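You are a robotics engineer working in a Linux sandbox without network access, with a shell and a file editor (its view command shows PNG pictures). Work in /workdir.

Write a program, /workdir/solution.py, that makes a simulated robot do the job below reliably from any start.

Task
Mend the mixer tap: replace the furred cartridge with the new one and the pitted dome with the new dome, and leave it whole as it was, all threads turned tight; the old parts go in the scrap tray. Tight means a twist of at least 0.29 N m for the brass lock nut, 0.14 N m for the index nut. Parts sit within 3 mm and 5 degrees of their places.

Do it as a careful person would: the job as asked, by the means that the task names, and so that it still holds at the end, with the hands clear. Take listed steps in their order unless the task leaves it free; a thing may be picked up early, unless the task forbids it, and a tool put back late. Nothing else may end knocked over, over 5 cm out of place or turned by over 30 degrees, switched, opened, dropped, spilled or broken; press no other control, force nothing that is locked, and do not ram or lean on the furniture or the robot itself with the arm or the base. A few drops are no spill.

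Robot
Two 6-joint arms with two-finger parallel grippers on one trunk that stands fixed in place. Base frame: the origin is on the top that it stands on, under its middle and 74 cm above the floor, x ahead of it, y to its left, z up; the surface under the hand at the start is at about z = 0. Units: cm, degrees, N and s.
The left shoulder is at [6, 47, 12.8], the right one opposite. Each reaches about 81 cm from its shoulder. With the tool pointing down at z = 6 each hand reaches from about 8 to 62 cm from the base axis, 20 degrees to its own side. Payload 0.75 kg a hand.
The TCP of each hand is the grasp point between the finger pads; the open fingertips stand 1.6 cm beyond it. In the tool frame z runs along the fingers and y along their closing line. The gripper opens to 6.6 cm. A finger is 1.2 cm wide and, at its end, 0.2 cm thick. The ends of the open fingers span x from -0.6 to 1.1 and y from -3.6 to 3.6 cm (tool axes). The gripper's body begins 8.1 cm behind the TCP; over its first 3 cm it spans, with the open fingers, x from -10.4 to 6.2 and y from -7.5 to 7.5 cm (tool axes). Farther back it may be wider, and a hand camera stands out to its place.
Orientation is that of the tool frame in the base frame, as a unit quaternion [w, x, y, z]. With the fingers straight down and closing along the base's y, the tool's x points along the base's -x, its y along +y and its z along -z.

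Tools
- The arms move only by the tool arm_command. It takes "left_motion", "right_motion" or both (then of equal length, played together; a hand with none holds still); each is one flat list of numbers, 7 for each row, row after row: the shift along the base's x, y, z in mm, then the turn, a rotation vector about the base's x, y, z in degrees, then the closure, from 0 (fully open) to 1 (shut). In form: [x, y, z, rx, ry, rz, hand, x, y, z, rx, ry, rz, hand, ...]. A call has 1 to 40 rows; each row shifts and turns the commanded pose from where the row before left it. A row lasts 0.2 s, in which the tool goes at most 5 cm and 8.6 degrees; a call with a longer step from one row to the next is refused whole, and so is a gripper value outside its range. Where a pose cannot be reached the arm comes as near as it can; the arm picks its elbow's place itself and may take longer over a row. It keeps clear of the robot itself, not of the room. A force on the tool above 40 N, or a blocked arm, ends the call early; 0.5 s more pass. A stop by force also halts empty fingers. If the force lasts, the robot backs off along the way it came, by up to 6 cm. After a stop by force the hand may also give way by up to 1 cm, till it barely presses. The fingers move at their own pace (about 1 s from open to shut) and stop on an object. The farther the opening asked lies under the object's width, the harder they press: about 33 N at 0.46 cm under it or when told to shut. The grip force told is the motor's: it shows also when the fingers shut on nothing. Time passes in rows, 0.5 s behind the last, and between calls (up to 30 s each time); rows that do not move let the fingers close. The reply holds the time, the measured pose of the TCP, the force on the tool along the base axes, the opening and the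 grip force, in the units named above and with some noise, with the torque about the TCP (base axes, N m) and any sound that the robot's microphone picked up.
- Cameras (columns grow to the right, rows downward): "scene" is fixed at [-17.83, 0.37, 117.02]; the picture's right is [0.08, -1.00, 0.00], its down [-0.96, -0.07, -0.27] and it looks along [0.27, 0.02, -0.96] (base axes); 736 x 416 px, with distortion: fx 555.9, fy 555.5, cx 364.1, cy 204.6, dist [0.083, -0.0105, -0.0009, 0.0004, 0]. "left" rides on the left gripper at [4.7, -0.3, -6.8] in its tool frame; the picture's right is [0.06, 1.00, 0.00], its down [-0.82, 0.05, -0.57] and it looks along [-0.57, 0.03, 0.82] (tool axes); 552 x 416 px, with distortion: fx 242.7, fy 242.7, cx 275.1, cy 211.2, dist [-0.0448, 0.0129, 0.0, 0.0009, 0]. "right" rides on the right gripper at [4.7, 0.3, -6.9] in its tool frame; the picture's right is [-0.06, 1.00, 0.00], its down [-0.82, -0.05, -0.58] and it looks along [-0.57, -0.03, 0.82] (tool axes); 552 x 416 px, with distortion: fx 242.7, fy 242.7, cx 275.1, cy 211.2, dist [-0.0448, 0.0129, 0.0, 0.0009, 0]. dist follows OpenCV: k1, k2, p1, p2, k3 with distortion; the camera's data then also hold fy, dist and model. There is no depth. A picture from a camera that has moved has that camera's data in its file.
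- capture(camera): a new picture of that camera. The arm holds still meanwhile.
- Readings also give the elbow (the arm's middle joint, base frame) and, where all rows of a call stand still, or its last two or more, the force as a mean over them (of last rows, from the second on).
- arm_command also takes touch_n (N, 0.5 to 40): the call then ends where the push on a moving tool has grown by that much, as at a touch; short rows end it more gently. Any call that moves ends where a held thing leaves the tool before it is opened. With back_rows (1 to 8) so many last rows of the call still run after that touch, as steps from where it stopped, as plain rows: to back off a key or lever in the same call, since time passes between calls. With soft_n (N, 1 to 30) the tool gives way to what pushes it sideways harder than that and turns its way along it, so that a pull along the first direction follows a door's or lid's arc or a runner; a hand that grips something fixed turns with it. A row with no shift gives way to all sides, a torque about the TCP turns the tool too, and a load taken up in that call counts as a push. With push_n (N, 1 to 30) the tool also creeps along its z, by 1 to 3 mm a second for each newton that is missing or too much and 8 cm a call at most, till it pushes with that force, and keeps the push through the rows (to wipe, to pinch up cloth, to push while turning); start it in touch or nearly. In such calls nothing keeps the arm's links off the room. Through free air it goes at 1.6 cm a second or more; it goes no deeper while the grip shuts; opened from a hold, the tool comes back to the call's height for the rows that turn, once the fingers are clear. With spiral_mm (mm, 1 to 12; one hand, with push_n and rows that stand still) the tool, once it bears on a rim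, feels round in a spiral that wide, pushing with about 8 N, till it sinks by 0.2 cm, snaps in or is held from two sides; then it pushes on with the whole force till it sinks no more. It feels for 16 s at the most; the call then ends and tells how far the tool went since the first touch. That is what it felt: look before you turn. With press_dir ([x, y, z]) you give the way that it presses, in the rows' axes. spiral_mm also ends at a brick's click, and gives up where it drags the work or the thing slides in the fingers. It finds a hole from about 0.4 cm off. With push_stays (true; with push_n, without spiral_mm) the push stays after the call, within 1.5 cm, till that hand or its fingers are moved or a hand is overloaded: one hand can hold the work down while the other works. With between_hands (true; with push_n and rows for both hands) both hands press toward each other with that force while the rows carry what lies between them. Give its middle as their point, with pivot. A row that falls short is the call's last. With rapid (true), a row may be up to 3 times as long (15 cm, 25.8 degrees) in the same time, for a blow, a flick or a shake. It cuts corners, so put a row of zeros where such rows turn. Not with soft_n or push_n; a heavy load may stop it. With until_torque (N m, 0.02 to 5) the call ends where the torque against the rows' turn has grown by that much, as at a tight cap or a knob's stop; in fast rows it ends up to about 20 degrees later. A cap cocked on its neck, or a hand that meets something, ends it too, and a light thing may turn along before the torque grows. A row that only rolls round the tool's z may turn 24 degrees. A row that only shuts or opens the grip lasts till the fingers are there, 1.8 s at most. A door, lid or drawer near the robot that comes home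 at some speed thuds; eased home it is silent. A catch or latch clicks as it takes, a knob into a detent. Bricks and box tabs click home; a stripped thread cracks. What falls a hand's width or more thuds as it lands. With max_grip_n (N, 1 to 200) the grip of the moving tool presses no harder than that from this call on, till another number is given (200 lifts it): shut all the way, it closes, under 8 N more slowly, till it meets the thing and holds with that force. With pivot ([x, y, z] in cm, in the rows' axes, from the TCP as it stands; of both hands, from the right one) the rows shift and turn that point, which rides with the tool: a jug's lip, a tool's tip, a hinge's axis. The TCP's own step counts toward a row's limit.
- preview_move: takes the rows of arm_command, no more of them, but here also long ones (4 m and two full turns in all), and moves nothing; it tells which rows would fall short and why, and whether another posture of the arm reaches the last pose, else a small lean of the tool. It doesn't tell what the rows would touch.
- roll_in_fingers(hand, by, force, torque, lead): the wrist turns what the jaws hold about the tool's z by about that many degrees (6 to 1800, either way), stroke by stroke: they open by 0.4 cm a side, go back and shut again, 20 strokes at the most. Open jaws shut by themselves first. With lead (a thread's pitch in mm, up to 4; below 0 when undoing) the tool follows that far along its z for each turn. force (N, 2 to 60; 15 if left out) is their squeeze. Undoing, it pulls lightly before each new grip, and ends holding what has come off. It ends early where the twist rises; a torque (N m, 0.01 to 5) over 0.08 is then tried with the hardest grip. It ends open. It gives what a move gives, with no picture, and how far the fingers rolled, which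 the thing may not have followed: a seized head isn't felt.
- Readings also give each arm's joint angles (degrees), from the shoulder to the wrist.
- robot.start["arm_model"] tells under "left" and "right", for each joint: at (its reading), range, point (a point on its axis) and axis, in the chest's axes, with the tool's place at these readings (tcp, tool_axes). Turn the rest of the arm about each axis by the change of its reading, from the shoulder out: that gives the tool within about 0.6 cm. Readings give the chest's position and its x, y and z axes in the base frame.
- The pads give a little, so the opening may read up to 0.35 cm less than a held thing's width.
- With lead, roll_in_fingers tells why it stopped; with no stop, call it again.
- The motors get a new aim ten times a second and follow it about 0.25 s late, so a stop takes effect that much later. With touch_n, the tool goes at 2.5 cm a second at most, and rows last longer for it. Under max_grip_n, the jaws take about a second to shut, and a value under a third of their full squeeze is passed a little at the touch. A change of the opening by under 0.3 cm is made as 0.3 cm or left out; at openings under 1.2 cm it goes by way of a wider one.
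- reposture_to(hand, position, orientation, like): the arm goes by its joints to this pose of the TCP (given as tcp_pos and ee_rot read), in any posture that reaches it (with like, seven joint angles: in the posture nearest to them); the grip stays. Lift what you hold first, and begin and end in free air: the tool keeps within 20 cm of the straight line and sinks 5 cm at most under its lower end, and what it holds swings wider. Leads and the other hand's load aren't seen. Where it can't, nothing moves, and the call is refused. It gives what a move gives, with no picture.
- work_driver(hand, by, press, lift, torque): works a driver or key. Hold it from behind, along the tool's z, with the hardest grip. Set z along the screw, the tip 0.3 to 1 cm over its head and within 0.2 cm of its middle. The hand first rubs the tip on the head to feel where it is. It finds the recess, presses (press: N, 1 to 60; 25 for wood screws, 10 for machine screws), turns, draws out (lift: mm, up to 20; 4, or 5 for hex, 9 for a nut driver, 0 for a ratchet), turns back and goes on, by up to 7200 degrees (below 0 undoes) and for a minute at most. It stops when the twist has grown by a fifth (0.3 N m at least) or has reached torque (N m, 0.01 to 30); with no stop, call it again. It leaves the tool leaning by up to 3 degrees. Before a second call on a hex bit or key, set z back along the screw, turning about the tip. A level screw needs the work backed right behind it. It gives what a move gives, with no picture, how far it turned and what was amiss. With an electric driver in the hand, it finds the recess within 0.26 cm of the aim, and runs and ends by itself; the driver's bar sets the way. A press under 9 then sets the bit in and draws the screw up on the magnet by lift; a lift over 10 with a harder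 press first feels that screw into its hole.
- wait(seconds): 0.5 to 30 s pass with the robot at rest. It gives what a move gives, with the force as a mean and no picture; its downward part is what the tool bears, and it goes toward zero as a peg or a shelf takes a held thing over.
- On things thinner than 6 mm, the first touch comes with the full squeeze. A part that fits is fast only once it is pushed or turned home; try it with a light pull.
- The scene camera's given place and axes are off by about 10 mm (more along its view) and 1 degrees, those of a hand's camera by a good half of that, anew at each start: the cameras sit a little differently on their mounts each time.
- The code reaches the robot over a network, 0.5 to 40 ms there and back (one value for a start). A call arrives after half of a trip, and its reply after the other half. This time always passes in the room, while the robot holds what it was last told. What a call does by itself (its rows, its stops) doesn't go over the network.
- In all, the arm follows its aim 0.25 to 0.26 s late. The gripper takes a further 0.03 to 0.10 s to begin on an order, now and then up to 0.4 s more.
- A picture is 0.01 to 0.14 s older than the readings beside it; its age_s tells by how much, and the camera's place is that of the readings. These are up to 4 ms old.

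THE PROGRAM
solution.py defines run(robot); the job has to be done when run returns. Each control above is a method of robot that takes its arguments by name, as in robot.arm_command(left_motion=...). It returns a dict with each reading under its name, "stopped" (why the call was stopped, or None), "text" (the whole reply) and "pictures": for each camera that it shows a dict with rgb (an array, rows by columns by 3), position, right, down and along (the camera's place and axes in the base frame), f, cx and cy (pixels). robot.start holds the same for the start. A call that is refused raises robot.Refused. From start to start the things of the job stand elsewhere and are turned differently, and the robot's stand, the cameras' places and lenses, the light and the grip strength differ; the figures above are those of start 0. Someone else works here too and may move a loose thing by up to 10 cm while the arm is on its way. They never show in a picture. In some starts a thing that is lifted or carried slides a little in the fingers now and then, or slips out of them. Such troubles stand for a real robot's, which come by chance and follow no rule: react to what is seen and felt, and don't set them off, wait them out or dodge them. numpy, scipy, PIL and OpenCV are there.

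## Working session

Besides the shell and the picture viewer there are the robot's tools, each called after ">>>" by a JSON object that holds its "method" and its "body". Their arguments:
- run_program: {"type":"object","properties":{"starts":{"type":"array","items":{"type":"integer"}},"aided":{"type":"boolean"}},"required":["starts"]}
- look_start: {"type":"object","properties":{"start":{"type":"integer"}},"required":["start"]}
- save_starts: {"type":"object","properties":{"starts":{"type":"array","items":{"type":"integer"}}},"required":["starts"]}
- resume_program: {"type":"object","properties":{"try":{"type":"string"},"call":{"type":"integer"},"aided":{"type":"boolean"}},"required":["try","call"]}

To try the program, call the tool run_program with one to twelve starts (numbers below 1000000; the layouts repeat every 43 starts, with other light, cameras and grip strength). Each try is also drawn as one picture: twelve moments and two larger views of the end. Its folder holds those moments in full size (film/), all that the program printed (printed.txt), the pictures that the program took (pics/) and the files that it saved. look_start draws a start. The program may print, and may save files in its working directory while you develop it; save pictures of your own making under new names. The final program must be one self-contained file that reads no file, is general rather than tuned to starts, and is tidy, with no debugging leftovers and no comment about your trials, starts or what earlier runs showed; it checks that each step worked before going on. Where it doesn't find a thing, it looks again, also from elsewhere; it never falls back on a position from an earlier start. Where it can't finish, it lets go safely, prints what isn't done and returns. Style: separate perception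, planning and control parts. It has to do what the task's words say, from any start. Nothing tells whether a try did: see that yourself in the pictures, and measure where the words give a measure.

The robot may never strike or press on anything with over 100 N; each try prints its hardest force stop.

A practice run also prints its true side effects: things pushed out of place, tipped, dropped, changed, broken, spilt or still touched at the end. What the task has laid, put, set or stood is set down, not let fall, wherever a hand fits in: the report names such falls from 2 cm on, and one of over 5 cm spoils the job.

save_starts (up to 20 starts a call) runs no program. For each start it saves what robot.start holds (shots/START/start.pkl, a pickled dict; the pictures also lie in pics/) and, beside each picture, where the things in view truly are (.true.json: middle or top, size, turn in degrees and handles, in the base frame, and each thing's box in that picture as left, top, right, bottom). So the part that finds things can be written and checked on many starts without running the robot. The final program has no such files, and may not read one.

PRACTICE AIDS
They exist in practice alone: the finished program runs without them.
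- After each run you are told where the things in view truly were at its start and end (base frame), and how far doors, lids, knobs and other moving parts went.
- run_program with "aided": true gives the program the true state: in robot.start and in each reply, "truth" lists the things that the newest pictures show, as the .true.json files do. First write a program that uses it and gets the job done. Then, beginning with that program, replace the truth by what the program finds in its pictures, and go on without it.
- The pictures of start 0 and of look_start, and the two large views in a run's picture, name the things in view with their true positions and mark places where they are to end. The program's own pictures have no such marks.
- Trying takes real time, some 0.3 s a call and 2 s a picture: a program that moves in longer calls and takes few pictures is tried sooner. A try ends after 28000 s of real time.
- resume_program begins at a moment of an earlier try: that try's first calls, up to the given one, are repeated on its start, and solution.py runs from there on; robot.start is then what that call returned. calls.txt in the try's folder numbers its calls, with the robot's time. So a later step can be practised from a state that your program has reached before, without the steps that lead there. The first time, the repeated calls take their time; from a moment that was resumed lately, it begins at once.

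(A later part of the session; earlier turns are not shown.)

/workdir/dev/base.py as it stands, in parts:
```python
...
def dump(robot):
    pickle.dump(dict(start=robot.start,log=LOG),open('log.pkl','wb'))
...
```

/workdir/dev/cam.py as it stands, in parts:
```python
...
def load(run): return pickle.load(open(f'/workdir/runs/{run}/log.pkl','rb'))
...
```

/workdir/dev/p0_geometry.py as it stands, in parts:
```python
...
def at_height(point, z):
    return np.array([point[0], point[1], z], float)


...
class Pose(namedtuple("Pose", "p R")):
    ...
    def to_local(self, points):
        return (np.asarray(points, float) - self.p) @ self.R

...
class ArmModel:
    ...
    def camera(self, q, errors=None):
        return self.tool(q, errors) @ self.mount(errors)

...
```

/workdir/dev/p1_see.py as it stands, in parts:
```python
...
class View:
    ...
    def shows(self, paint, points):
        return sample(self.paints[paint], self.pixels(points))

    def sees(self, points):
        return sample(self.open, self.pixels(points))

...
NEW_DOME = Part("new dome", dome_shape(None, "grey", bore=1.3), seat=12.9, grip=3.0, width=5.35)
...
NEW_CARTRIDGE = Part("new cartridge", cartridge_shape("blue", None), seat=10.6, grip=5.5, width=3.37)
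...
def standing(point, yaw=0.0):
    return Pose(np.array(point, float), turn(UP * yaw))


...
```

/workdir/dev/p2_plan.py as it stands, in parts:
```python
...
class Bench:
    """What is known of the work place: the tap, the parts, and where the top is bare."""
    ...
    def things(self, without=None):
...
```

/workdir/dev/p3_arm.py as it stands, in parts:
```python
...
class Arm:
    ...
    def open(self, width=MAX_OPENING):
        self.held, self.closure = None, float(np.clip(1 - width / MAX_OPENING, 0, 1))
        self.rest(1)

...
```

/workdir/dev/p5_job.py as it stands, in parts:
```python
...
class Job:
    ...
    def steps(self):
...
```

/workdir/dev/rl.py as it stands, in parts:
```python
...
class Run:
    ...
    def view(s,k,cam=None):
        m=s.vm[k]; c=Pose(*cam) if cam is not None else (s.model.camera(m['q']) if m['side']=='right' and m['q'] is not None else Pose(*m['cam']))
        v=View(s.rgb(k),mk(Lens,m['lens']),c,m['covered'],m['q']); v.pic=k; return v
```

View /workdir/runs/049_start152/film.png

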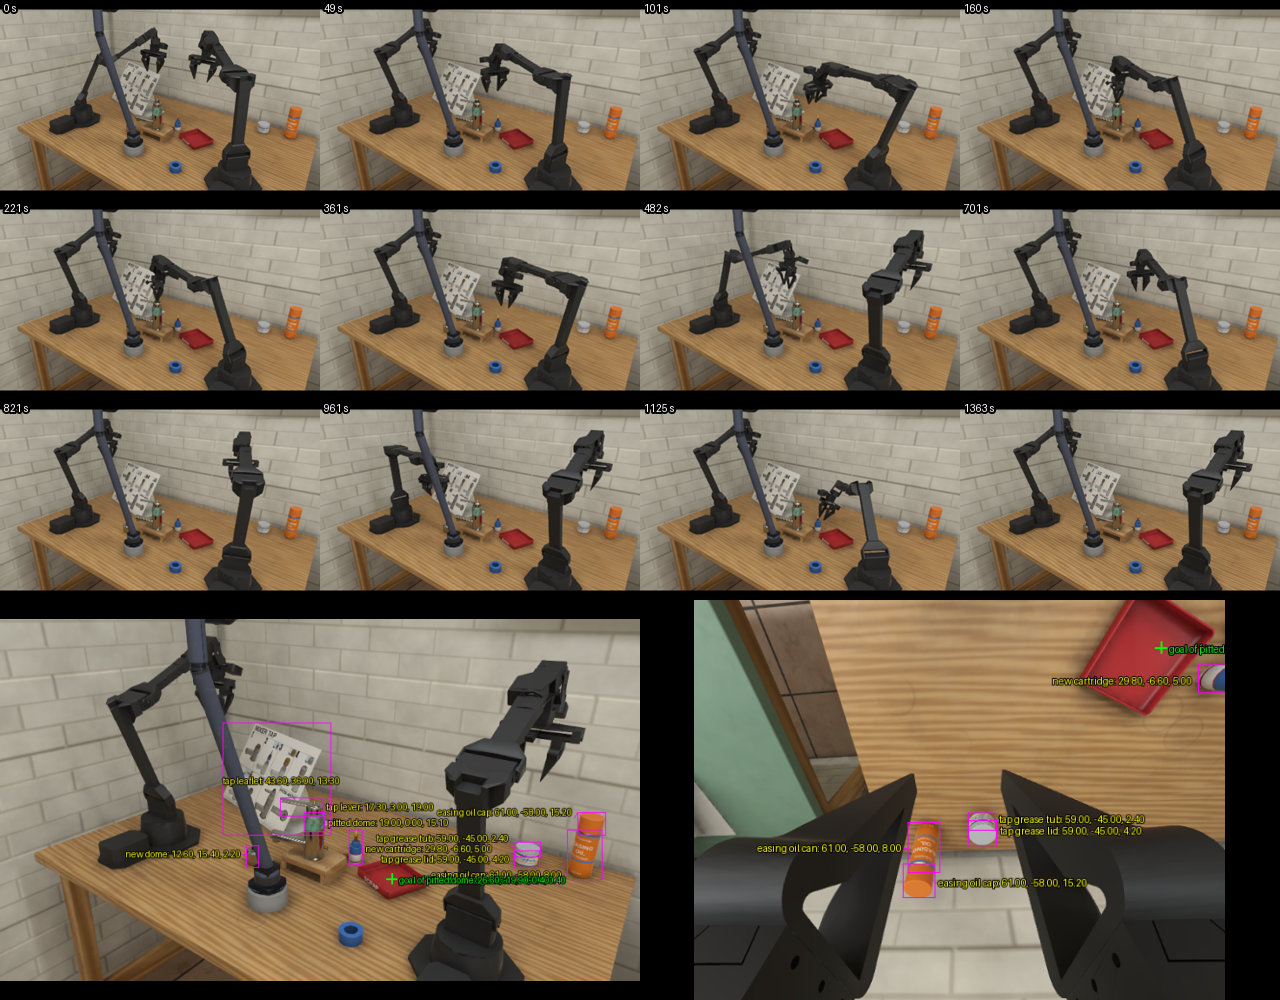

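```bash
cd /workdir/runs/049_start152 && grep -v "   find [0-9]" log.txt | cut -c1-230 | sed -n 60,130p; awk '$1>=412 && $1<=426' steps.txt | cut -c1-190; cat ../../dev/pv.py; cd ../../dev && python3 pv.py 049_start152:25,26,27,71,72,73
```

```text
 428   > stand_up index nut
 428    > locate index nut
 428     > seek_fallen index nut [18.9   0.77  0.  ]/0
 439      find_covered [84, 85, 86] [(33.0, -4.9), (18.1, 18.8)]
 453      find_fallen [87, 88, 89] [32.97 -4.86  0.  ] [32.6  -3.49  1.41]/side-142 s0.19 all ['0.00', '0.19', '0.12'] mid [31.97 -3.98  1.41] [] 1s NO
 463      find_covered [91] []
 468      find_covered [92] []
 476      find_covered [93, 94] [(-3.0, 5.4)]
 490      find_covered [96, 97, 98] [(32.6, -3.8)]
 490      > seek_standing index nut [18.9   0.77  0.  ]/0
 558     USE left
 561     > seek_fallen index nut [18.9   0.77  0.  ]/0
 572      find_covered [120, 121, 122] [(31.5, -8.8), (32.1, -7.5), (8.5, 7.6), (11.4, 18.8)]
 586      find_fallen [123, 124, 125] [8.5  7.57 0.  ] [9.3  9.26 1.48]/side-0 s0.08 all ['0.00', '0.08', '0.05'] mid [10.1   9.26  1.48] [([13.8, 11.5, 0.8], 180)] 1s NO
 606      find_fallen [127, 128, 129] [11.43 18.76  0.  ] [11.85 19.68  1.25]/side-75 s0.20 all ['0.00', '0.20', '0.08'] mid [12.06 18.9   1.25] [([13.8, 11.5, 0.8], 180)] 1s NO
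 613      find_covered [130, 131] [(31.2, -8.4), (43.1, 15.3)]
 620      TEXT arm_command ['stopped in row 12 (left hand): the force on the tool passed its limit at 44 N (the readings are from after the stop); the commanded pose is now the measured one']
 620      !! TROUBLE in seek_fallen the arm was stopped on its way p [41.6  11.5  11.81] w 6.59
 620  > free_hand
 623   TEXT arm_command ['left hand out of reach, approached as far as the arm can: row 7 (row 7: joint 5 at its end (1 is at the shoulder); short by 0.6 cm and 1.0 degrees)']
 623   !! TROUBLE in free_hand the arm was stopped on its way p [42.04 11.08 25.07] w 6.59
 623  > free_hand
 629  > pick index nut
 629   USE right
 632   > stand_up index nut
 632    > locate index nut
 632     > seek_fallen index nut [18.9   0.77  0.  ]/0
 643      find_covered [133, 134, 135] [(18.1, 18.9)]
 652      find_covered [137] []
 657      find_covered [138] []
 664      find_covered [139, 140] [(-3.1, 5.4)]
 679      find_covered [142, 143, 144] [(32.5, -4.1)]
 693      find_fallen [145, 146, 147] [32.54 -4.11  0.  ] [30.52 -6.04  1.33]/side43 s0.25 all ['0.00', '0.25', '0.17'] mid [31.11 -5.5   1.33] [] 1s NO
 693      > seek_standing index nut [18.9   0.77  0.  ]/0
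 770     USE left
 773     > seek_fallen index nut [18.9   0.77  0.  ]/0
 784      find_covered [169, 170, 171] [(31.6, -8.6), (11.7, 18.8)]
 803      find_fallen [173, 174, 175] [11.7 18.8  0. ] [12.12 19.84  1.18]/side-83 s0.21 all ['0.00', '0.21', '0.10'] mid [12.21 19.04  1.18] [([13.8, 11.5, 0.8], 180)] 1s NO
 812      find_covered [176, 177] [(31.1, -8.4), (43.2, 15.2)]
 819      TEXT arm_command ['stopped in row 18 (left hand): the force on the tool passed its limit at 40 N (the readings are from after the stop); the commanded pose is now the measured one']
 819      !! TROUBLE in seek_fallen the arm was stopped on its way p [41.94 11.58 13.1 ] w 6.59
 819 > free_hand
 828 END t 1362.6 real 1293 cpu 135 mem 233
412 l look_at/look/picture/rest [22.56 -2.83 23.91] j6 -85 F [-1.9 11.4 -4.9] tw -0.07 w 6.59 lag [-0.31 -0.55 -0.81  0.32  0.24 -0.43]
414 l look_at/go/glide/travel [29.13 27.06 24.09] j6 -1 F [ 2.2 -3.2  2.1] tw 0.06 w 6.59 lag [ 0.85 -1.08  0.15 -1.19 -0.27  1.36]
415 l look_at/go/glide/travel [29.19 27.23 17.7 ] j6 1 F [0.1 0.4 2.8] tw -0.03 w 6.59 lag [ 0.35 -0.03  0.02 -0.15 -0.34 -0.08]
416 l look_at/look/picture/rest [29.2  27.29 17.62] j6 1 F [-0.6 -1.3  2.7] tw -0.04 w 6.59 lag [ 0.22 -0.02 -0.14 -0.06 -0.21 -0.08]
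418 l look_at/go/glide/travel [29.38 27.45 31.67] j6 0 F [-1.7  2.3 -3.6] tw -0.03 w 6.59 lag [ 0.1  -0.29 -1.07 -0.26  0.23  0.05]
419 l look_at/go/glide/travel [41.05 11.84 31.82] j6 -107 F [-4.8  9.8 -5.6] tw -0.12 w 6.59 lag [-0.2  -1.    0.37  0.11 -0.7  -0.84]
420 l look_at/go/glide/travel [42.11 12.13 13.25] j6 -120 F [-0.5  0.4  0.5] tw -0.01 w 6.59 lag [ 0.54  4.34  1.66 -3.62 -1.69 -0.07]
421 l free_hand/let_go/release/relax [42.19 12.02 13.28] j6 -120 F [ 0.8 -3.1 -2.4] tw -0.00 w 6.59 lag [ 0.11 -1.12  0.   -0.16  0.   -0.07]
422 l let_go/release/open/rest [42.18 12.03 13.28] j6 -120 F [ 2.2 -1.7 -2.5] tw -0.04 w 6.59 lag [ 0.11 -1.12 -0.01 -0.15 -0.02 -0.07]
423 l free_hand/go/glide/travel [42.15 11.82 24.86] j6 -106 F [-6.1  9.  -3.3] tw 0.09 w 6.59 lag [ 0.14 -0.53  1.41  0.43 -0.58 -0.23]
424 l persist/free_hand/go/anchor [42.14 11.78 25.01] j6 -106 F [ 4.8 -5.1  2.3] tw -0.03 w 6.59 lag [-0.03 -1.28 -0.1   0.1  -0.17 -0.03]
425 l free_hand/go/glide/travel [42.13 12.   23.56] j6 -107 F [ 1.8 -3.3  1.4] tw -0.14 w 6.59 lag [-0.06 -0.44 -0.92  0.48  0.26  0.18]
426 l retreat/go/glide/travel [41.99 11.87 36.36] j6 -112 F [  7.5 -10.7   7.4] tw -0.05 w 6.59 lag [-0.08 -2.08  0.04  0.34 -0.18 -0.23]
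# pv.py run:pic,pic ... : pictures with the fitted outlines
from rl import *
import sys
ims=[]
for a in sys.argv[1:]:
    r,ns=a.split(':'); R=Run(r)
    for n in map(int,ns.split(',')):
        im=R.rgb(n)
        if n in R.vm:
          for m in R.meta:
            if m['pic']==n and m['kind']!='view' and m['res'] and m['shape'] in BYNAME:
                v=R.view(n,m['cam']); p=Pose(*m['res'][0][0]); sh=BYNAME[m['shape']].shape
                for x in drawn(v,sh,p)[1]:
                    if 0<=x[0]<im.shape[1]-1 and 0<=x[1]<im.shape[0]-1: im[int(round(x[1])),int(round(x[0]))]=(0,255,0)
                cv2.putText(im,'%s %s %.2f'%(m['kind'],m['shape'],m['res'][0][1]),(5,32),0,0.5,(255,255,0),1)
        im=cv2.resize(im[...,::-1].copy(),(552,416)); cv2.putText(im,r+' %d'%n,(5,15),0,0.5,(0,255,255),1); ims.append(im)
while len(ims)%3: ims.append(ims[0]*0)
cv2.imwrite('/workdir/dev/view/b.png',np.vstack([np.hstack(ims[i:i+3]) for i in range(0,len(ims),3)]))
```

```bash
cd /workdir/runs/049_start142 && grep -v "   find [0-9]\|close 30" log.txt | cut -c1-200 | sed -n 10,75p; echo ......;  grep -v "   find [0-9]\|close 30" log.txt | cut -c1-200 | grep -n "install index" ; grep -v "   find [0-9]\|close 30" log.txt | cut -c1-200 | sed -n '/install index/,$p' | head -90
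```

```text
  67 TAP [34.08 -3.82  0.  ]/2 true [34. -5.  0.] lever 122.0 tray [ 41.4  -21.09   0.  ]/99 [40.9, -22.5, 1.3] [('new cartridge', array([31.57, 12.18, -0.06]), [32.0, 10.9, 5.0]), ('new dome', array(
  67 > remove index nut
  67  > detach index nut
  67   > grip_on_tap index nut -60.53
  72    see_on_tap index nut -> [34.1  -3.79 19.67]/122 s0.70 TRUE [34.  -5.  19.7] tilt 0 err [ 0.01  0.03 -0.03]
  78    slide [34.08 -3.82 21.7 ]/y-61/t0 4.00 -> -0.17 p [34.1  -3.82 21.53] F [2.5 5.6 1.4]
  79   > unscrew index nut
 179    slide [34.23 -3.59 23.69]/y-61/t1 7.00 -> -0.14 p [34.25 -3.63 23.83] F [ 8.4 11.3  3.7]
 182   inspect -> True index nut hold [0.01 0.01 2.09] pitch -0.1 s0.68 TRUE [34.5 -4.4 21.8] tilt 1 err [-0.23 -0.13  0.02]
 182  > park
 182   plan_put [ 19. -12.   0.] None -> [ 19. -12.   0.]/-105
 187   spot_is_bare 23 True
 187   > set_down [ 19. -12.   0.]/-105
 191    inspect -> True index nut hold [0.03 0.01 2.1 ] pitch -0.4 s0.75 TRUE [ 18.8 -12.7   3.5] tilt 0 err [ 0.17 -0.49 -0.03]
 200    slide [ 19.01 -11.96   1.1 ]/y72/t0 3.00 -> 0.98 p [ 19.15 -11.71   2.08] F [1.5 3.5 8.8]
 205    measure index nut [ 19.15 -11.73   0.  ]/-105 2.00 -> [ 19.13 -11.7   -0.11]/-105 TRUE [ 18.9 -12.4   0. ] tilt 0 err [ 0.15 -0.48 -0.11]
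 205 > remove lever
 205  > detach lever
 205   > grip_on_tap lever 122.02
 212    see_on_tap lever -> [34.11 -3.83 17.29]/122 s0.63 TRUE [34.02 -4.99 17.3 ] tilt 0 err [-0.   -0.01 -0.01]
 222    slide [34.08 -3.82 19.3 ]/y-238/t0 4.00 -> -0.15 p [34.07 -3.76 19.15] F [1.4 4.6 3.1]
 226   TEXT arm_command ['heard: pop']
 228   slide [34.02 -3.78 20.69]/y-238/t0 30.00 -> -0.00 p [34.05 -3.7  20.69] F [ -7.1 -10.4  -6.6]
 231   inspect -> True lever hold [0.12 0.01 1.87] pitch 0.4 s0.58 TRUE [34.12 -4.99 21.5 ] tilt 1 err [-0.05  0.03  0.03]
 231  > park
 231   plan_put [  8. -20.   0.] 125.79 -> [  8. -20.   0.]/126
 237   spot_is_bare 28 True
 237   > set_down [  8. -20.   0.]/126
 241    inspect -> True lever hold [0.11 0.01 1.9 ] pitch 0.7 s0.61 TRUE [  7.53 -20.36   3.4 ] tilt 1 err [ 0.38 -0.76  0.02]
 250    slide [  7.96 -19.92   0.9 ]/y-235/t1 3.00 -> 0.99 p [  7.94 -19.99   1.89] F [-1.3 -1.9 11.3]
 255    measure lever [  7.98 -20.08   0.  ]/126 2.00 -> [  7.98 -20.08   0.  ]/124 TRUE [  7.53 -20.56   0.  ] tilt 0 err [ 0.37 -0.7   0.  ]
 255 > discard pitted dome
 255  > detach pitted dome
 255   > grip_on_tap pitted dome 56.97
 262    see_on_tap pitted dome -> [34.12 -3.8  12.86]/122 s0.65 TRUE [34.  -5.  12.9] tilt 0 err [ 0.04  0.03 -0.04]
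 271    slide [34.08 -3.82 15.9 ]/y57/t0 4.00 -> -0.42 p [33.95 -3.82 15.48] F [-4.6 -6.1 -0.4]
 281   slide [34.09 -3.88 17.14]/y57/t0 30.00 -> -0.17 p [34.09 -3.89 17.31] F [-0.4  0.  -2.8]
 284   inspect -> True pitted dome hold [-0.07  0.    2.75] pitch -1.0 s0.65 TRUE [34.3 -4.7 21.3] tilt 1 err [-0.37 -0.27  0.11]
 284  > scrap
 284   > locate_tray
 293   plan_put [ 43.8  -22.97   0.4 ] -> [ 43.8  -22.97   0.4 ]/120
 293   > set_down [ 43.8  -22.97   0.4 ]/120
 297    inspect -> True pitted dome hold [-0.06 -0.01  2.76] pitch -0.8 s0.81 TRUE [ 43.1 -24.4   3.9] tilt 1 err [ 0.53  0.16 -0.02]
 305    slide [ 43.78 -22.99   2.16]/y55/t1 3.00 -> 1.00 p [ 43.82 -22.92   3.15] F [0.  1.6 8.3]
 310    measure pitted dome [ 43.84 -22.88   0.4 ]/120 2.00 -> [ 43.79 -22.89   0.44]/120 TRUE [ 43.2 -24.3   0.4] tilt 0 err [0.51 0.23 0.04]
 310 > remove lock nut
 310  > detach lock nut
 310   > grip_on_tap lock nut -60.53
 317    see_on_tap lock nut -> [34.11 -3.78 12.95]/122 s0.68 TRUE [34. -5. 13.] tilt 0 err [ 0.02  0.05 -0.05]
 330    slide [34.08 -3.82 15.7 ]/y-61/t0 4.00 -> -0.01 p [34.15 -3.84 15.69] F [6.3 9.7 1.4]
 336   > unscrew lock nut
 394    slide [34.12 -3.8  17.75]/y-234/t1 7.00 -> -0.00 p [34.09 -3.77 17.75] F [ 0.5  0.8 -3.2]
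 397   inspect -> True lock nut hold [-0.01 -0.01  3.08] pitch 1.2 s0.72 TRUE [34.3 -4.6 20.9] tilt 1 err [-0.27 -0.27  0.08]
 397  > park
 397   plan_put [ 26. -21.   0.] None -> [ 26. -21.   0.]/-120
 402   spot_is_bare 39 True
 402   > set_down [ 26. -21.   0.]/-120
 406    inspect -> True lock nut hold [-0.02 -0.03  3.1 ] pitch 1.2 s0.65 TRUE [ 25.4 -21.9   3.4] tilt 1 err [ 0.52 -0.32  0.03]
 415    slide [ 25.96 -21.08   2.1 ]/y57/t1 3.00 -> 0.96 p [ 25.92 -21.09   3.06] F [-0.3  0.5  8.6]
 420    measure lock nut [ 25.95 -21.01   0.  ]/-120 2.00 -> [ 25.91 -20.97  -0.04]/-120 TRUE [ 25.4 -21.9   0. ] tilt 0 err [ 0.42 -0.24 -0.04]
 420 > discard furred cartridge
 420  > detach furred cartridge
 420   > grip_on_tap furred cartridge 56.97
 427    see_on_tap furred cartridge -> [34.09 -3.85 10.64]/122 s0.66 TRUE [34.  -5.  10.6] tilt 0 err [ 0.   -0.03  0.04]
 437    slide [34.08 -3.82 16.1 ]/y57/t0 4.00 -> -0.01 p [34.09 -3.77 16.09] F [5.1 8.9 1.2]
 452   slide [34.07 -3.84 19.69]/y57/t0 30.00 -> -0.98 p [34.12 -3.81 20.66] F [ 0.6  1.1 -4. ]
......
233:1145 > install index nut
1145 > install index nut
1145  > pick index nut
1145   > stand_up index nut
1145    > locate index nut
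1145     > seek_standing index nut [ 19.13 -11.7    0.  ]/-105
1151   plan_pick right index nut [ 19.17 -11.62   0.03]/0 -> [ 19.17 -11.62   2.03]/y75/t0 room 2.0
1151   > grip index nut [ 19.17 -11.62   0.03]/0 [ 19.17 -11.62   2.03]/y75/t0
1156    measure index nut [ 19.17 -11.62   0.03]/0 3.00 -> [ 19.18 -11.72  -0.08]/0 TRUE [ 18.9 -12.4   0. ] tilt 0 err [ 0.19 -0.49 -0.08]
1163    slide [ 19.18 -11.72   1.92]/y75/t0 4.00 -> 0.02 p [ 19.21 -11.77   1.95] F [0.3 0.8 1.9]
1167   inspect -> True index nut hold [-0.22  0.    1.77] pitch -0.5 s0.78 TRUE [ 19.  -12.2   4.3] tilt 0 err [ 0.16 -0.5  -0.09]
1167  > mount index nut
1167   plan_put [34.08 -3.82 19.7 ] None -> None
1167   !! TROUBLE in mount the hand can't bring the index nut onto the tap p [ 19.19 -11.73   5.98] w 2.23
1167  > free_hand
1167   > park
1167    plan_put [19. -6.  0.] None -> [19. -6.  0.]/0
1172    spot_is_bare 122 True
1172    > set_down [19. -6.  0.]/0
1176     inspect -> True index nut hold [-0.23  0.01  1.85] pitch -0.1 s0.74 TRUE [19.  -6.7  3.3] tilt 1 err [ 0.01 -0.48 -0.07]
1187     slide [18.94 -6.22  0.85]/y75/t0 3.00 -> 0.94 p [18.97 -6.19  1.79] F [-0.3 -1.5  7.5]
1192     measure index nut [19.03 -5.97  0.  ]/0 2.00 -> [19.01 -5.94 -0.14]/0 TRUE [18.9 -6.7  0. ] tilt 0 err [ 0.03 -0.42 -0.14]
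1194  > pick index nut
1194   > stand_up index nut
1194    > locate index nut
1194     > seek_standing index nut [19.01 -5.94  0.  ]/0
1197   plan_pick right index nut [18.88 -5.86 -0.01]/0 -> [18.88 -5.86  1.99]/y75/t0 room 2.0
1197   > grip index nut [18.88 -5.86 -0.01]/0 [18.88 -5.86  1.99]/y75/t0
1202    measure index nut [18.88 -5.86 -0.01]/0 3.00 -> [19.04 -5.96 -0.1 ]/0 TRUE [18.9 -6.7  0. ] tilt 0 err [ 0.06 -0.44 -0.1 ]
1211    slide [19.04 -5.96  1.9 ]/y75/t0 4.00 -> -0.02 p [19.08 -5.95  1.88] F [0.3 0.4 0.9]
1215   inspect -> True index nut hold [-0.04  0.    1.96] pitch -0.6 s0.74 TRUE [19.  -6.7  3.9] tilt 0 err [-0.04 -0.43 -0.12]
1215  > mount index nut
1215   plan_put [34.08 -3.82 19.7 ] None -> None
1215   !! TROUBLE in mount the hand can't bring the index nut onto the tap p [19.04 -5.99  5.74] w 2.28
1215  > free_hand
1215   > park
1215    plan_put [19. -6.  0.] None -> [19. -6.  0.]/-0
1220    spot_is_bare 128 True
1220    > set_down [19. -6.  0.]/-0
1224     inspect -> True index nut hold [-0.04  0.01  1.95] pitch -0.5 s0.74 TRUE [18.9 -6.9  3.3] tilt 1 err [-0.01 -0.45 -0.  ]
1232     slide [19.   -6.02  0.95]/y75/t0 3.00 -> 0.95 p [19.   -5.98  1.91] F [-1.8 -5.6  6.5]
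1237     measure index nut [19.   -5.95  0.  ]/-0 2.00 -> [19.06 -5.93 -0.13]/-0 TRUE [19.  -6.7  0. ] tilt 0 err [-0.02 -0.41 -0.13]
1239  > pick index nut
1239   > stand_up index nut
1239    > locate index nut
1239     > seek_fallen index nut [19.06 -5.93  0.  ]/-0
1245      find_covered [131, 132] [(19.1, -5.8)]
1259      find_fallen [133, 134, 135] [19.14 -5.84  0.  ] [19.04 -5.92 -0.04]/-0 s0.66 all ['0.66', '0.27', '0.45'] mid [19.04 -5.92  0.76] [([19.0, -6.7, 0.8], 0)] 1s OK
1259   plan_pick right index nut [19.04 -5.92 -0.04]/-0 -> [19.04 -5.92  1.96]/y75/t0 room 2.0
1259   > grip index nut [19.04 -5.92 -0.04]/-0 [19.04 -5.92  1.96]/y75/t0
1265    measure index nut [19.04 -5.92 -0.04]/-0 3.00 -> [19.06 -5.92 -0.15]/-0 TRUE [19.  -6.7  0. ] tilt 0 err [-0.02 -0.4  -0.15]
1270    slide [19.06 -5.92  1.85]/y75/t0 4.00 -> -0.01 p [19.11 -5.92  1.83] F [ 0.2 -1.6  2.4]
1274   inspect -> True index nut hold [0.09 0.01 1.85] pitch -0.5 s0.73 TRUE [18.9 -6.7  3.7] tilt 1 err [ 0.02 -0.44 -0.1 ]
1274  > mount index nut
1274   plan_put [34.08 -3.82 19.7 ] None -> [34.08 -3.82 19.7 ]/120
1274   > lower_onto_tap .
1279    inspect -> True index nut hold [0.1  0.01 1.84] pitch -0.3 s0.73 TRUE [34.1 -5.  22.3] tilt 1 err [-0.04 -0.07  0.01]
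1292    settle slow 13 [-0.01  0.09 -0.02] elbow 33
1301    settle slow 9 [-0.01  0.03 -0.15] elbow 33
1309    slide [33.98 -3.85 21.64]/y-165/t0 2.00 -> 0.21 p [33.97 -3.87 21.85] F [-3.1 -5.7  5.1]
1311    slide [33.98 -3.85 21.04]/y-165/t0 2.00 -> 0.80 p [33.96 -3.89 21.83] F [0.4 0.6 7.8]
1315   > grip_on_tap index nut 174.47
1320    see_on_tap index nut -> [34.11 -3.81 19.97]/122 s0.77 TRUE [34.  -5.  20.1] tilt 0 err [ 0.02  0.01 -0.13]
1332    settle slow 12 [-0.05  0.07  0.35] elbow 20
1335    slide [34.08 -3.82 21.97]/y-186/t0 4.00 -> -0.06 p [34.07 -3.85 21.91] F [ 8.3 12.3  4. ]
1336   > screw_on index nut
1343    _tighten [0.08, 4.50, 0.14] [0.10, 0.10, 0.10] 40.00 -> [235.00, None] z 21.87 [0.11 0.09 0.07 0.13 0.11 0.09]
1357    _tighten [0.08, 4.50, 0.14] [0.10, 0.10, 0.10] 40.00 -> [235.00, None] z 21.95 [0.1  0.07 0.07 0.07 0.09 0.1 ]
1371    _tighten [0.08, 4.50, 0.14] [0.10, 0.10, 0.10] 40.00 -> [235.00, None] z 21.93 [0.14 0.07 0.07 0.07 0.09 0.08]
1382    _tighten [0.08, 4.50, 0.14] [0.10, 0.10, 0.10] 40.00 -> [235.00, None] z 21.88 [0.16 0.04 0.11 0.09 0.13 0.11]
1413    _tighten [0.08, 4.50, 0.14] [0.10, 0.10, 0.10] 10.00 -> [235.00, None] z 21.72 [0.11 0.07 0.11 0.1  0.13 0.11 0.1  0.14 0.11 0.13 0.13 0.13 0.12 0.1  0.05 0.1  0.11 0.1  0.11 0.09 0.1  0.1 ]
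1442    _tighten [0.08, 4.50, 0.14] [0.10, 0.10, 0.10] 10.00 -> [235.00, None] z 21.74 [0.12 0.07 0.09 0.07 0.11 0.11 0.1  0.1  0.12 0.13 0.1  0.12 0.12 0.13 0.11 0.08 0.09 0.1  0.1  0.09 0.1  0.13]
1470    _tighten [0.08, 4.50, 0.14] [0.10, 0.10, 0.10] 10.00 -> [38.00, 0.24] z 21.87 [0.12 0.22 0.2  0.22 0.28 0.3  0.32 0.35]
1488    _tighten [0.08, 4.50, 0.14] [0.10, 0.10, 0.10] 3.00 -> [12.00, 0.22] z 21.87 [0.25 0.36 0.29 0.34]
1491   > sits index nut
1499    see_on_tap index nut -> [34.07 -3.85 19.68]/122 s0.72 TRUE [34.  -5.  19.7] tilt 0 err [-0.01 -0.02 -0.02]
1499 > check_scrap
1499  > discard pitted dome
1499   > locate_tray
1506   > locate pitted dome
1506    > seek_standing pitted dome [ 43.77 -23.11   0.4 ]/120
1509  > discard furred cartridge
1509   > locate_tray
1516   > locate furred cartridge
1516    > seek_standing furred cartridge [ 37.77 -18.86   0.4 ]/75
1519 > free_hand
1525 END t 1900.8 real 1927 cpu 99 mem 233
```

View /workdir/dev/view/b.png

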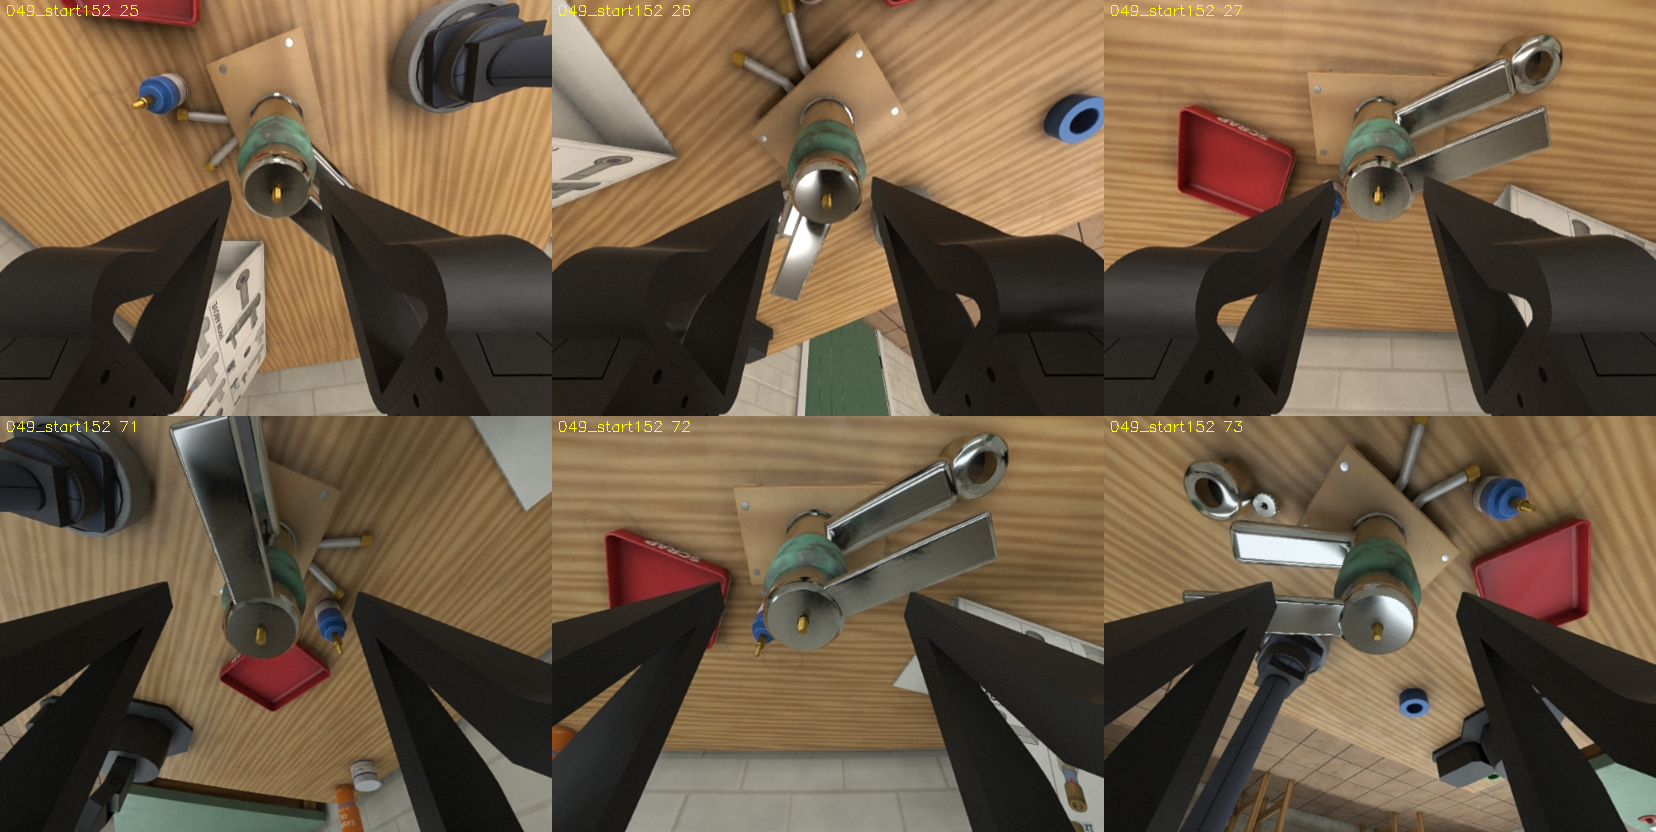

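```bash
cd /workdir/runs; for d in 03[3-6]_* 046_* 049_*; do grep -B0 "TROUBLE.*left the fingers" $d/log.txt | while read n rest; do echo -n "$d $n "; awk -v n=$n '$1<=n' $d/log.txt | grep -E "^ *[0-9]+ > " | tail -1 | cut -c6-40 | tr '\n' ' '; awk -v n=$n '$1==n' $d/steps.txt | cut -d' ' -f3-8 | cut -c1-70 | tr '\n' ' '; awk -v n=$n '$1>n' $d/log.txt | grep -m1 -oE "\[\(\[[-0-9., ]*\], [0-9]*\)\]|TRUE \[[-0-9. ]*\] tilt [0-9]*"; done; done; grep -n "stopped\|left the fing" 049_start142/log.txt | cut -c1-200; sed -n '/^def survey_poses/,/^def route/p' ../dev/p2_plan.py
```

```text
033_start1 171 > remove index nut . unscrew/rises/slide/lean [24.35 -0.29 25.15] j6 -116 TRUE [24.  0. 20.] tilt 0
033_start27 772 > install lever pick/carry/glide/travel [ 40.05 -27.05   TRUE [ 39.67 -27.13   0.  ] tilt 0
033_start4 135 > remove index nut . unscrew/rises/slide/lean [28.79 -5.25 25.39] j6 118 TRUE [29.  -5.  19.8] tilt 0
034_start11 536 > install new cartridge pick/carry/glide/travel [ 24.57 -13.73   TRUE [ 24.4 -13.9   0. ] tilt 0
035_start15 597 > install lock nut pick/carry/glide/travel [ 36.87 -22.08   TRUE [ 36.6 -22.5   0. ] tilt 0
035_start20 429 > remove furred cartridge . detach/rises/slide/lean [28.9  -4.26 21.12] j6 035_start24 412 > remove furred cartridge . detach/rises/slide/lean [19.02 -4.91 18.91] j6 -2 TRUE [19.  -5.  11.9] tilt 0
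036_start31 550 > install lock nut pick/carry/glide/travel [ 25.13 -22.75   TRUE [ 24.8 -23.3   0. ] tilt 0
046_start106 238 > remove lever set_down/go/glide/travel [  7.55 -17.22  [([19.6, -21.5, 1.2], 175)]
046_start106 -- TRUE [29.  -5.  19.7] tilt 0
046_start106 592 > remove lock nut carry/carry/glide/travel [28.76 -4.37 21.87] j6 -70 [([29.0, -5.0, 15.1], 0)]
046_start106 -- TRUE [29.  -5.  19.7] tilt 0
046_start106 695 > discard furred cartridge <genexpr>/look_at/go/anchor [28.83 -4.42 23.99] j6 -0 [([29.0, -4.9, 17.4], 2)]
046_start108 1121 > install index nut detach/rises/slide/lean [24.82 -1.05 27.74] j6 -90 [([24.0, 0.0, 20.7], 0)]
046_start108 -- TRUE [24.   0.  19.7] tilt 0
046_start108 1168 > install index nut detach/rises/slide/lean [24.34 -0.46 26.29] j6 -90 [([24.0, 0.0, 20.7], 0)]
046_start111 567 > install lock nut carry/carry/glide/travel [ 18.12 -19.85   [([18.1, -19.7, 1.7], 0)]
049_start109 448 > discard furred cartridge detach/rises/slide/lean [18.87  0.66 19.01] j6 [([19.0, -0.1, 16.0], 0)]
049_start142 559 > install new cartridge lower_onto_tap/go/glide/travel [32.36 11.12 17.91] j6 66 [([25.1, 12.9, 1.8], 90)]
049_start152 174 > remove index nut unscrew/rises/slide/lean [18.87  0.89 24.15] j6 [([13.8, 11.5, 0.8], 180)]
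143: 559    TEXT arm_command ['stopped in row 6 (left hand): the held thing left the tool; the commanded pose is now the measured one']
144: 559    !! TROUBLE in lower_onto_tap the part left the fingers p [32.36 11.12 17.91] w 0.0
205: 810    TEXT arm_command ['stopped in row 2 (right hand): the force on the tool passed its limit at 40 N (the readings are from after the stop); the commanded pose is now the measured one']
def survey_poses(model):
    """High poses whose pictures cover the top around the arm: first the far part, then the near one."""
    shoulder = at_height(model.chain.shoulder, 0)
    inward = -np.sign(shoulder[1])
    stations = [(30, 30, 35), (30, 60, 35), (30, 90, 35), (30, 95, 0), (30, 60, 0), (18, 70, 0), (18, 25, 0),
                (30, 25, 0), (30, -10, 0)]
    return [hand_pose(shoulder + level(inward * swing) * reach + UP * 35, inward * swing, pitch)
            for reach, swing, pitch in stations]


def rest_pose(model):
    return hand_pose(at_height(model.chain.shoulder, 36) + level(0) * 24, 0)


def crossing(model, q, goal, height, opening, obstacles):
    """The two poses above the start and the goal between which the hand crosses, as low as is safe; or None."""
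    start, best = model.tool(q), (-np.inf, None)
    for extra in (0, 4, 8, 12):
        z = max(height + extra, min(start.p[2], 36.0), goal.p[2])
        vias = [model.reaching(Pose(at_height(pose.p, z), pose.R)) for pose in (start, goal)]
        path = model.line(model.joints_for(vias[0]), vias[1], 2.5) if all(vias) else None
        to_mast = [clearance(model, joints, opening, MAST) for joints in path or ()]
        if path and min(to_mast) >= min(to_mast[0], 1.5):
            room = min(clearance(model, joints, opening, obstacles) for joints in path) if len(obstacles) else 10.0
            if room > best[0] + 0.3:
                best = (room, vias)
            if room > 1.2:
                break
    return best[1]


def route(model, q, goal, *conditions):
```

```bash
cd /workdir/dev && python3 - <<'EOF'
import cv2,numpy as np,pickle
ims=[]
for r in('049_start152','049_start142','049_start130'):
    im=cv2.imread(f'/workdir/runs/{r}/map.png')
    st=pickle.load(open(f'/workdir/runs/{r}/meta.pkl','rb'))['start']
    t=[t for t in st['truth'] if 'leaflet' in t['name']][0]; print(t)
    x,y=t['centre'][:2]; H,W=im.shape[:2]
    P=lambda x,y:(int(W-1-(y+72.5)*5),int(H-1-(x+14.5)*5))
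    cv2.circle(im,P(x,y),5,(255,0,255),-1)
    s=t['size']; a=np.radians(t['yaw']); u=np.array([np.cos(a),np.sin(a)]); v=np.array([-u[1],u[0]])
    c=[np.array([x,y])+u*s[0]/2*i+v*s[1]/2*j for i,j in((1,1),(1,-1),(-1,-1),(-1,1))]
    cv2.polylines(im,[np.array([P(*p) for p in c])],True,(255,0,255),1)
    for l in open(f'/workdir/runs/{r}/steps.txt'):
        if l.split()[1]=='l':
            p=np.array(l[l.index('[')+1:l.index(']')].split(),float); cv2.circle(im,P(*p[:2]),2,(0,0,0) if p[2]>20 else (0,255,255),-1)
    ims.append(im)
cv2.imwrite('view/b.png',np.hstack(ims))
import sys
R=pickle.load(open('/workdir/runs/049_start142/meta.pkl','rb'))
last=None
for m in R['meta']:
    if m['kind']=='view':
        t=[t['centre'] for t in m['truth'] or [] if 'leaflet' in t['name']]
        if t and t!=last: print(m['pic'],m['side'],t,np.round(m['tool'][0],1)); last=t
EOF
sed -n '/^def upright_pitch/,/^def survey_poses/p' p2_plan.py
```

```text
{'name': 'tap leaflet', 'centre': [43.9, 36.0, 13.3], 'size': [42.0, 19.3, 26.5], 'yaw': -109.0, 'tilt': 0, 'foot_top_z': [0.0, 26.5]}
{'name': 'tap leaflet', 'centre': [52.3, 33.4, 13.3], 'size': [42.0, 19.3, 26.5], 'yaw': -110.0, 'tilt': 0, 'foot_top_z': [0.0, 26.5]}
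{'name': 'tap leaflet', 'centre': [40.4, 41.1, 13.3], 'size': [42.0, 19.3, 26.5], 'yaw': -85.0, 'tilt': 0, 'foot_top_z': [0.0, 26.5]}
2 right [[52.3, 33.4, 13.3]] [ 31.8 -32.1  35.2]
92 left [[52.4, 33.5, 13.3]] [29.5 19.5  8.3]
93 left [[52.5, 33.7, 13.3]] [29.6 19.6  8.4]
def upright_pitch(hold):
    """The pitch of the hand at which a part that it holds this way stands upright."""
    return float(np.degrees(np.arctan2(-hold.R[0, 2], -hold.R[2, 2])))


def resting_poses(part, hold, spot, yaws):
    """Poses of a held part on `spot`, as nearly upright as the hand can bring it.

    Held by its ends, it is put on the edge of its foot, so that it rocks upright when the fingers draw back."""
    if by_ends(hold):
        lean = turn([-np.sign(hold.R[2, 1]) * ROCKING, 0, 0])
        return [Pose(spot + UP * part.shape.radius * np.sin(np.radians(ROCKING)), turn(UP * yaw) @ lean) for yaw in yaws]
    tip = min((0, 90, -90, 180), key=lambda angle: max(abs(wrap(upright_pitch(hold) + angle - 7)), 55))
    return [resting(part.shape, spot, turn(UP * (yaw + tip)) @ turn(-hold.R[1] * tip)) for yaw in yaws]


def leaning_grasp(model, part, place):
    """A grasp of a leaning part whose fingers close square to its axis, along a line as level as can be."""
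    contact = place.to_world(UP * (part.grip - 1.0))
    angles = range(55, 126, 5) if part is LEVER else range(0, 180, 5)
    across = min((place.R @ level(angle) for angle in angles), key=lambda line: abs(line[2]))
    for share, closing in itertools.product((1.0, 0.5, 0.0), (across, -across)):
        down = -share * place.R[:, 2] - (1 - share) * UP
        down = unit(down - closing * (down @ closing))
        grasp = Pose(contact - down, np.c_[np.cross(closing, down), closing, down])
        if all(model.joints_for(grasp.shifted(UP * rise)) is not None for rise in (0.0, 3.0)):
            return grasp
    raise Trouble(f"the fingers can't get at the {part.name}")


def viewpoint(model, obstacles, target, yaw, slant, height, sides):
    """A free pose at this height or above whose camera sees `target` over the fingers, off the middle by one of `sides`."""
    sides = sorted(sides, key=lambda side: np.linalg.norm(target + level(yaw + 90) * side - model.chain.shoulder))
    pitches = sorted(range(0, 46, 5), key=lambda pitch: abs(pitch - slant))
    for extra, pitch, side in itertools.product((0, 5, 10, 15), pitches, sides):
        pose = hand_pose(at_height(target, height + extra), yaw, pitch)
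        camera = (pose @ model.mount()).p
        ahead = (camera[2] - target[2]) * np.tan(np.radians(pitch + 13)) - (pose.p - camera) @ level(yaw)
        pose = pose.shifted(level(yaw + 90) * side - level(yaw) * ahead)
        q = model.joints_for(pose)
        if q is None or q[2] < Chain.BENT_ELBOW or abs(q[0]) > 105 or np.linalg.norm((pose.p - model.chain.shoulder)[:2]) < 14:
            continue
        if room_on_way_up(model, pose, MAX_OPENING, obstacles) > 2:
            return pose
    return None


def survey_poses(model):
```

View /workdir/dev/view/b.png

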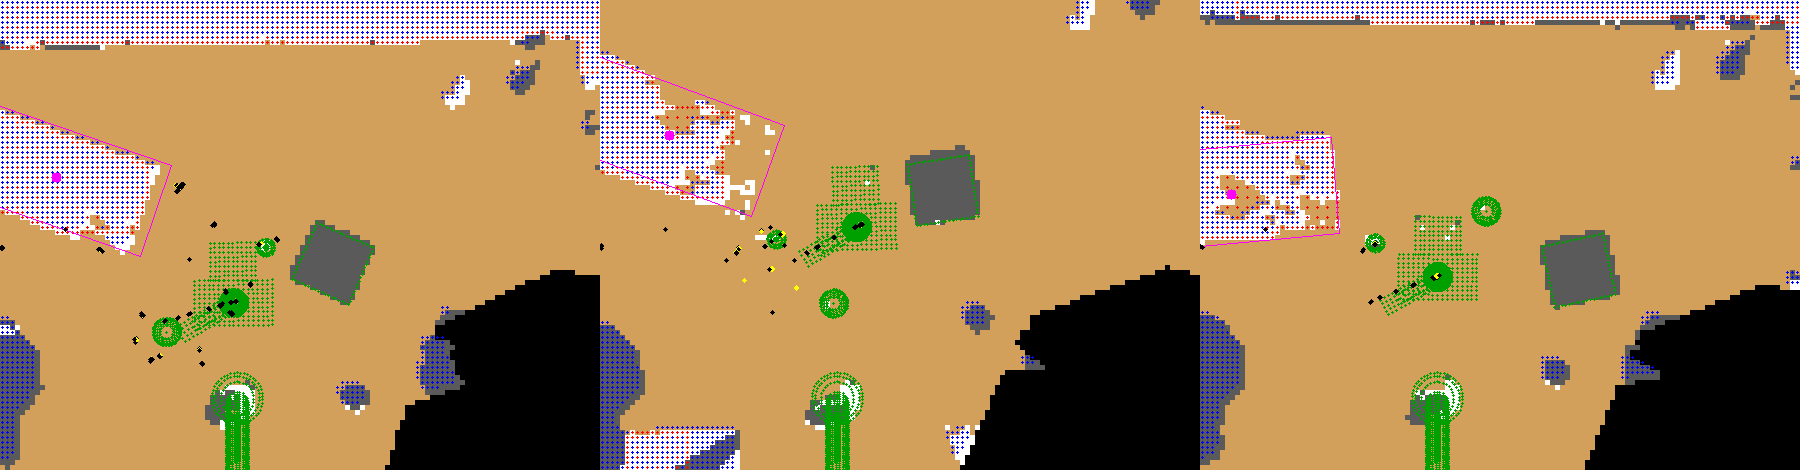

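```bash
cd /workdir/dev && cat rl.py && cat > t_tall.py <<'EOF'
# replay the survey maps and save them
from rl import *
import glob,os,pickle
out={}
for d in sorted(glob.glob('/workdir/runs/03[3-6]_*')+glob.glob('/workdir/runs/04[69]_*')):
    tag=os.path.basename(d)
    try: R=Run(tag)
    except Exception as e: print(tag,e); continue
    T={t['name']:t for t in R.start['truth']}
    if 'tap leaflet' not in T: print(tag,'no leaflet'); continue
    b=Bench(); N=[n for n in sorted(R.vm)][:19]
    S=[];W=[];B=[]
    for n in N:
        v=R.view(n); v.camera=R.model.camera(R.vm[n]['q'])
        near = np.linalg.norm(b.cells - v.camera.p, axis=2) < 3.2 * v.camera.p[2]
        S.append(near&(v.sees(b.cells)>0.9)); B.append(near&(v.shows('wood',b.cells)>0.6)); W.append(near&(v.shows('white',b.cells)>0.5))
    out[tag]=dict(S=np.array(S),B=np.array(B),W=np.array(W),T=T,tap=R.tap)
pickle.dump(out,open('tall.pkl','wb')); print(len(out))
EOF
time python3 t_tall.py
```

```text
from see import *
exec(open('/workdir/dev/p2_plan.py').read())
BYNAME={p.name:p for p in PARTS.values()}
class Run:
    def __init__(s,tag):
        s.dir=sorted(glob.glob(f'/workdir/runs/{tag}*'))[-1]; d=pickle.load(open(s.dir+'/meta.pkl','rb')); s.__dict__.update(d)
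        fs=[f for f in glob.glob(s.dir+'/pics/*.png') if not f.split('/')[-1].startswith('000')]
        s.files=[None]+sorted(fs,key=lambda f:int(f.split('/')[-1].split('_')[0]))
        s.vm={m['pic']:m for m in s.meta if m['kind']=='view'}
        s.model=ArmModel(s.start,'right'); s.model.errors=s.errors
    def rgb(s,k): return cv2.imread(s.files[k])[...,::-1].copy()
    def view(s,k,cam=None):
        m=s.vm[k]; c=Pose(*cam) if cam is not None else (s.model.camera(m['q']) if m['side']=='right' and m['q'] is not None else Pose(*m['cam']))
        v=View(s.rgb(k),mk(Lens,m['lens']),c,m['covered'],m['q']); v.pic=k; return v
034_start7 no leaflet
034_start9 no leaflet
035_start15 no leaflet
035_start20 no leaflet
046_start101 no leaflet
046_start106 no leaflet
55
real	0m49.339s
user	0m43.154s
sys	0m4.628s
```

```bash
cd /workdir/dev && cat > t_tall2.py <<'EOF'
from rl import *
import pickle,sys
D=pickle.load(open('tall.pkl','rb')); cells=Bench().cells
K=lambda n:np.ones((n,n),np.uint8)
def variants(seen,bare,white,known):
    covered=(seen&~bare&~known).astype(np.uint8)
    out={}
    w=cv2.morphologyEx(covered*white,cv2.MORPH_CLOSE,K(5)); t=out['now']=cv2.morphologyEx(w,cv2.MORPH_OPEN,K(7))
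    w=cv2.morphologyEx(covered*white,cv2.MORPH_CLOSE,K(13)); out['c13']=cv2.morphologyEx(w,cv2.MORPH_OPEN,K(7))
    # specks near a tall patch belong to it; convex outline
    out['hull']=h=np.zeros_like(t); n,lab=cv2.connectedComponents(t)
    for k in range(1,n):
        near=(cv2.dilate((lab==k).astype(np.uint8),K(21))&covered&white)|(lab==k)
        cv2.fillConvexPoly(h,cv2.convexHull(cv2.findNonZero(near.astype(np.uint8))),1)
    big=cv2.morphologyEx(cv2.morphologyEx((white&~known).astype(np.uint8),cv2.MORPH_CLOSE,K(3)),cv2.MORPH_OPEN,K(7)); out['anywhite']=big
    return out
res={};ims=[]
for tag,d in D.items():
    seen,bare,white=(d[k].any(0) for k in 'SBW'); T=d['T']; t=T['tap leaflet']
    b=Bench(); b.tap=standing(d['tap']); b.lever_heading=120
    tt=at_height(T['index nut']['centre'],0); off=d['tap']-tt
    b.loose={p:standing(at_height(T[p.name]['centre'],0)+off) for p in(NEW_DOME,NEW_CARTRIDGE) if p.name in T}
    known=cKDTree(b.things()[:,:2]).query(cells[...,:2])[0]<2.2
    P=standing(at_height(t['centre'],0)+off,t['yaw']); L=P.to_local(cells); inside=(abs(L[...,0])<21)&(abs(L[...,1])<9.65)
    gap=np.linalg.norm(np.maximum(abs(L[...,:2])-[21,9.65],0),axis=2)
    im=np.zeros((*bare.shape,3),np.uint8); im[seen]=90; im[bare]=(90,160,210); im[white&bare]=(150,200,230); im[white&~bare]=255; im=cv2.resize(im,None,fx=3,fy=3,interpolation=0)
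    for (k,m),col in zip(variants(seen,bare,white,known).items(),((255,0,0),(0,160,0),(0,0,255),(0,0,0))):
        dist=cv2.distanceTransform(1-m,cv2.DIST_L2,5)
        zone=(cells[...,0]<P.p[0])&(cells[...,1]>-30)&(cells[...,0]>12)&(cells[...,1]<35)
        res.setdefault(k,[]).append((dist[inside].max(),gap[(m>0)&zone].max(initial=0)))
        cv2.drawContours(im,cv2.findContours(cv2.resize(m,None,fx=3,fy=3,interpolation=0),cv2.RETR_LIST,1)[0],-1,col,1)
    cv2.drawContours(im,cv2.findContours(cv2.resize(inside.astype(np.uint8),None,fx=3,fy=3,interpolation=0),cv2.RETR_LIST,1)[0],-1,(255,0,255),1)
    im=im[::-1,::-1].copy()[:,:240]; cv2.putText(im,tag,(3,270),0,0.5,(255,255,0),1); ims.append((res['now'][-1][0],im))
for k,v in res.items():
    v=np.array(v); print(k,'short',np.percentile(v[:,0],[50,90,100]).round(1),'excess',np.percentile(v[:,1],[50,90,100]).round(1))
ims=[i for _,i in sorted(ims,key=lambda x:-x[0])][:21]
cv2.imwrite('view/b.png',np.vstack([np.hstack(ims[i:i+7]) for i in range(0,21,7)]))
EOF
python3 t_tall2.py
```

```text
now short [ 2.2  5.1 10.6] excess [0.  0.1 1.7]
c13 short [2. 4. 5.] excess [0.  0.5 1.7]
hull short [1.  2.  2.2] excess [ 0.6 21.9 36.3]
anywhite short [1. 2. 3.] excess [25.  31.  35.1]
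```

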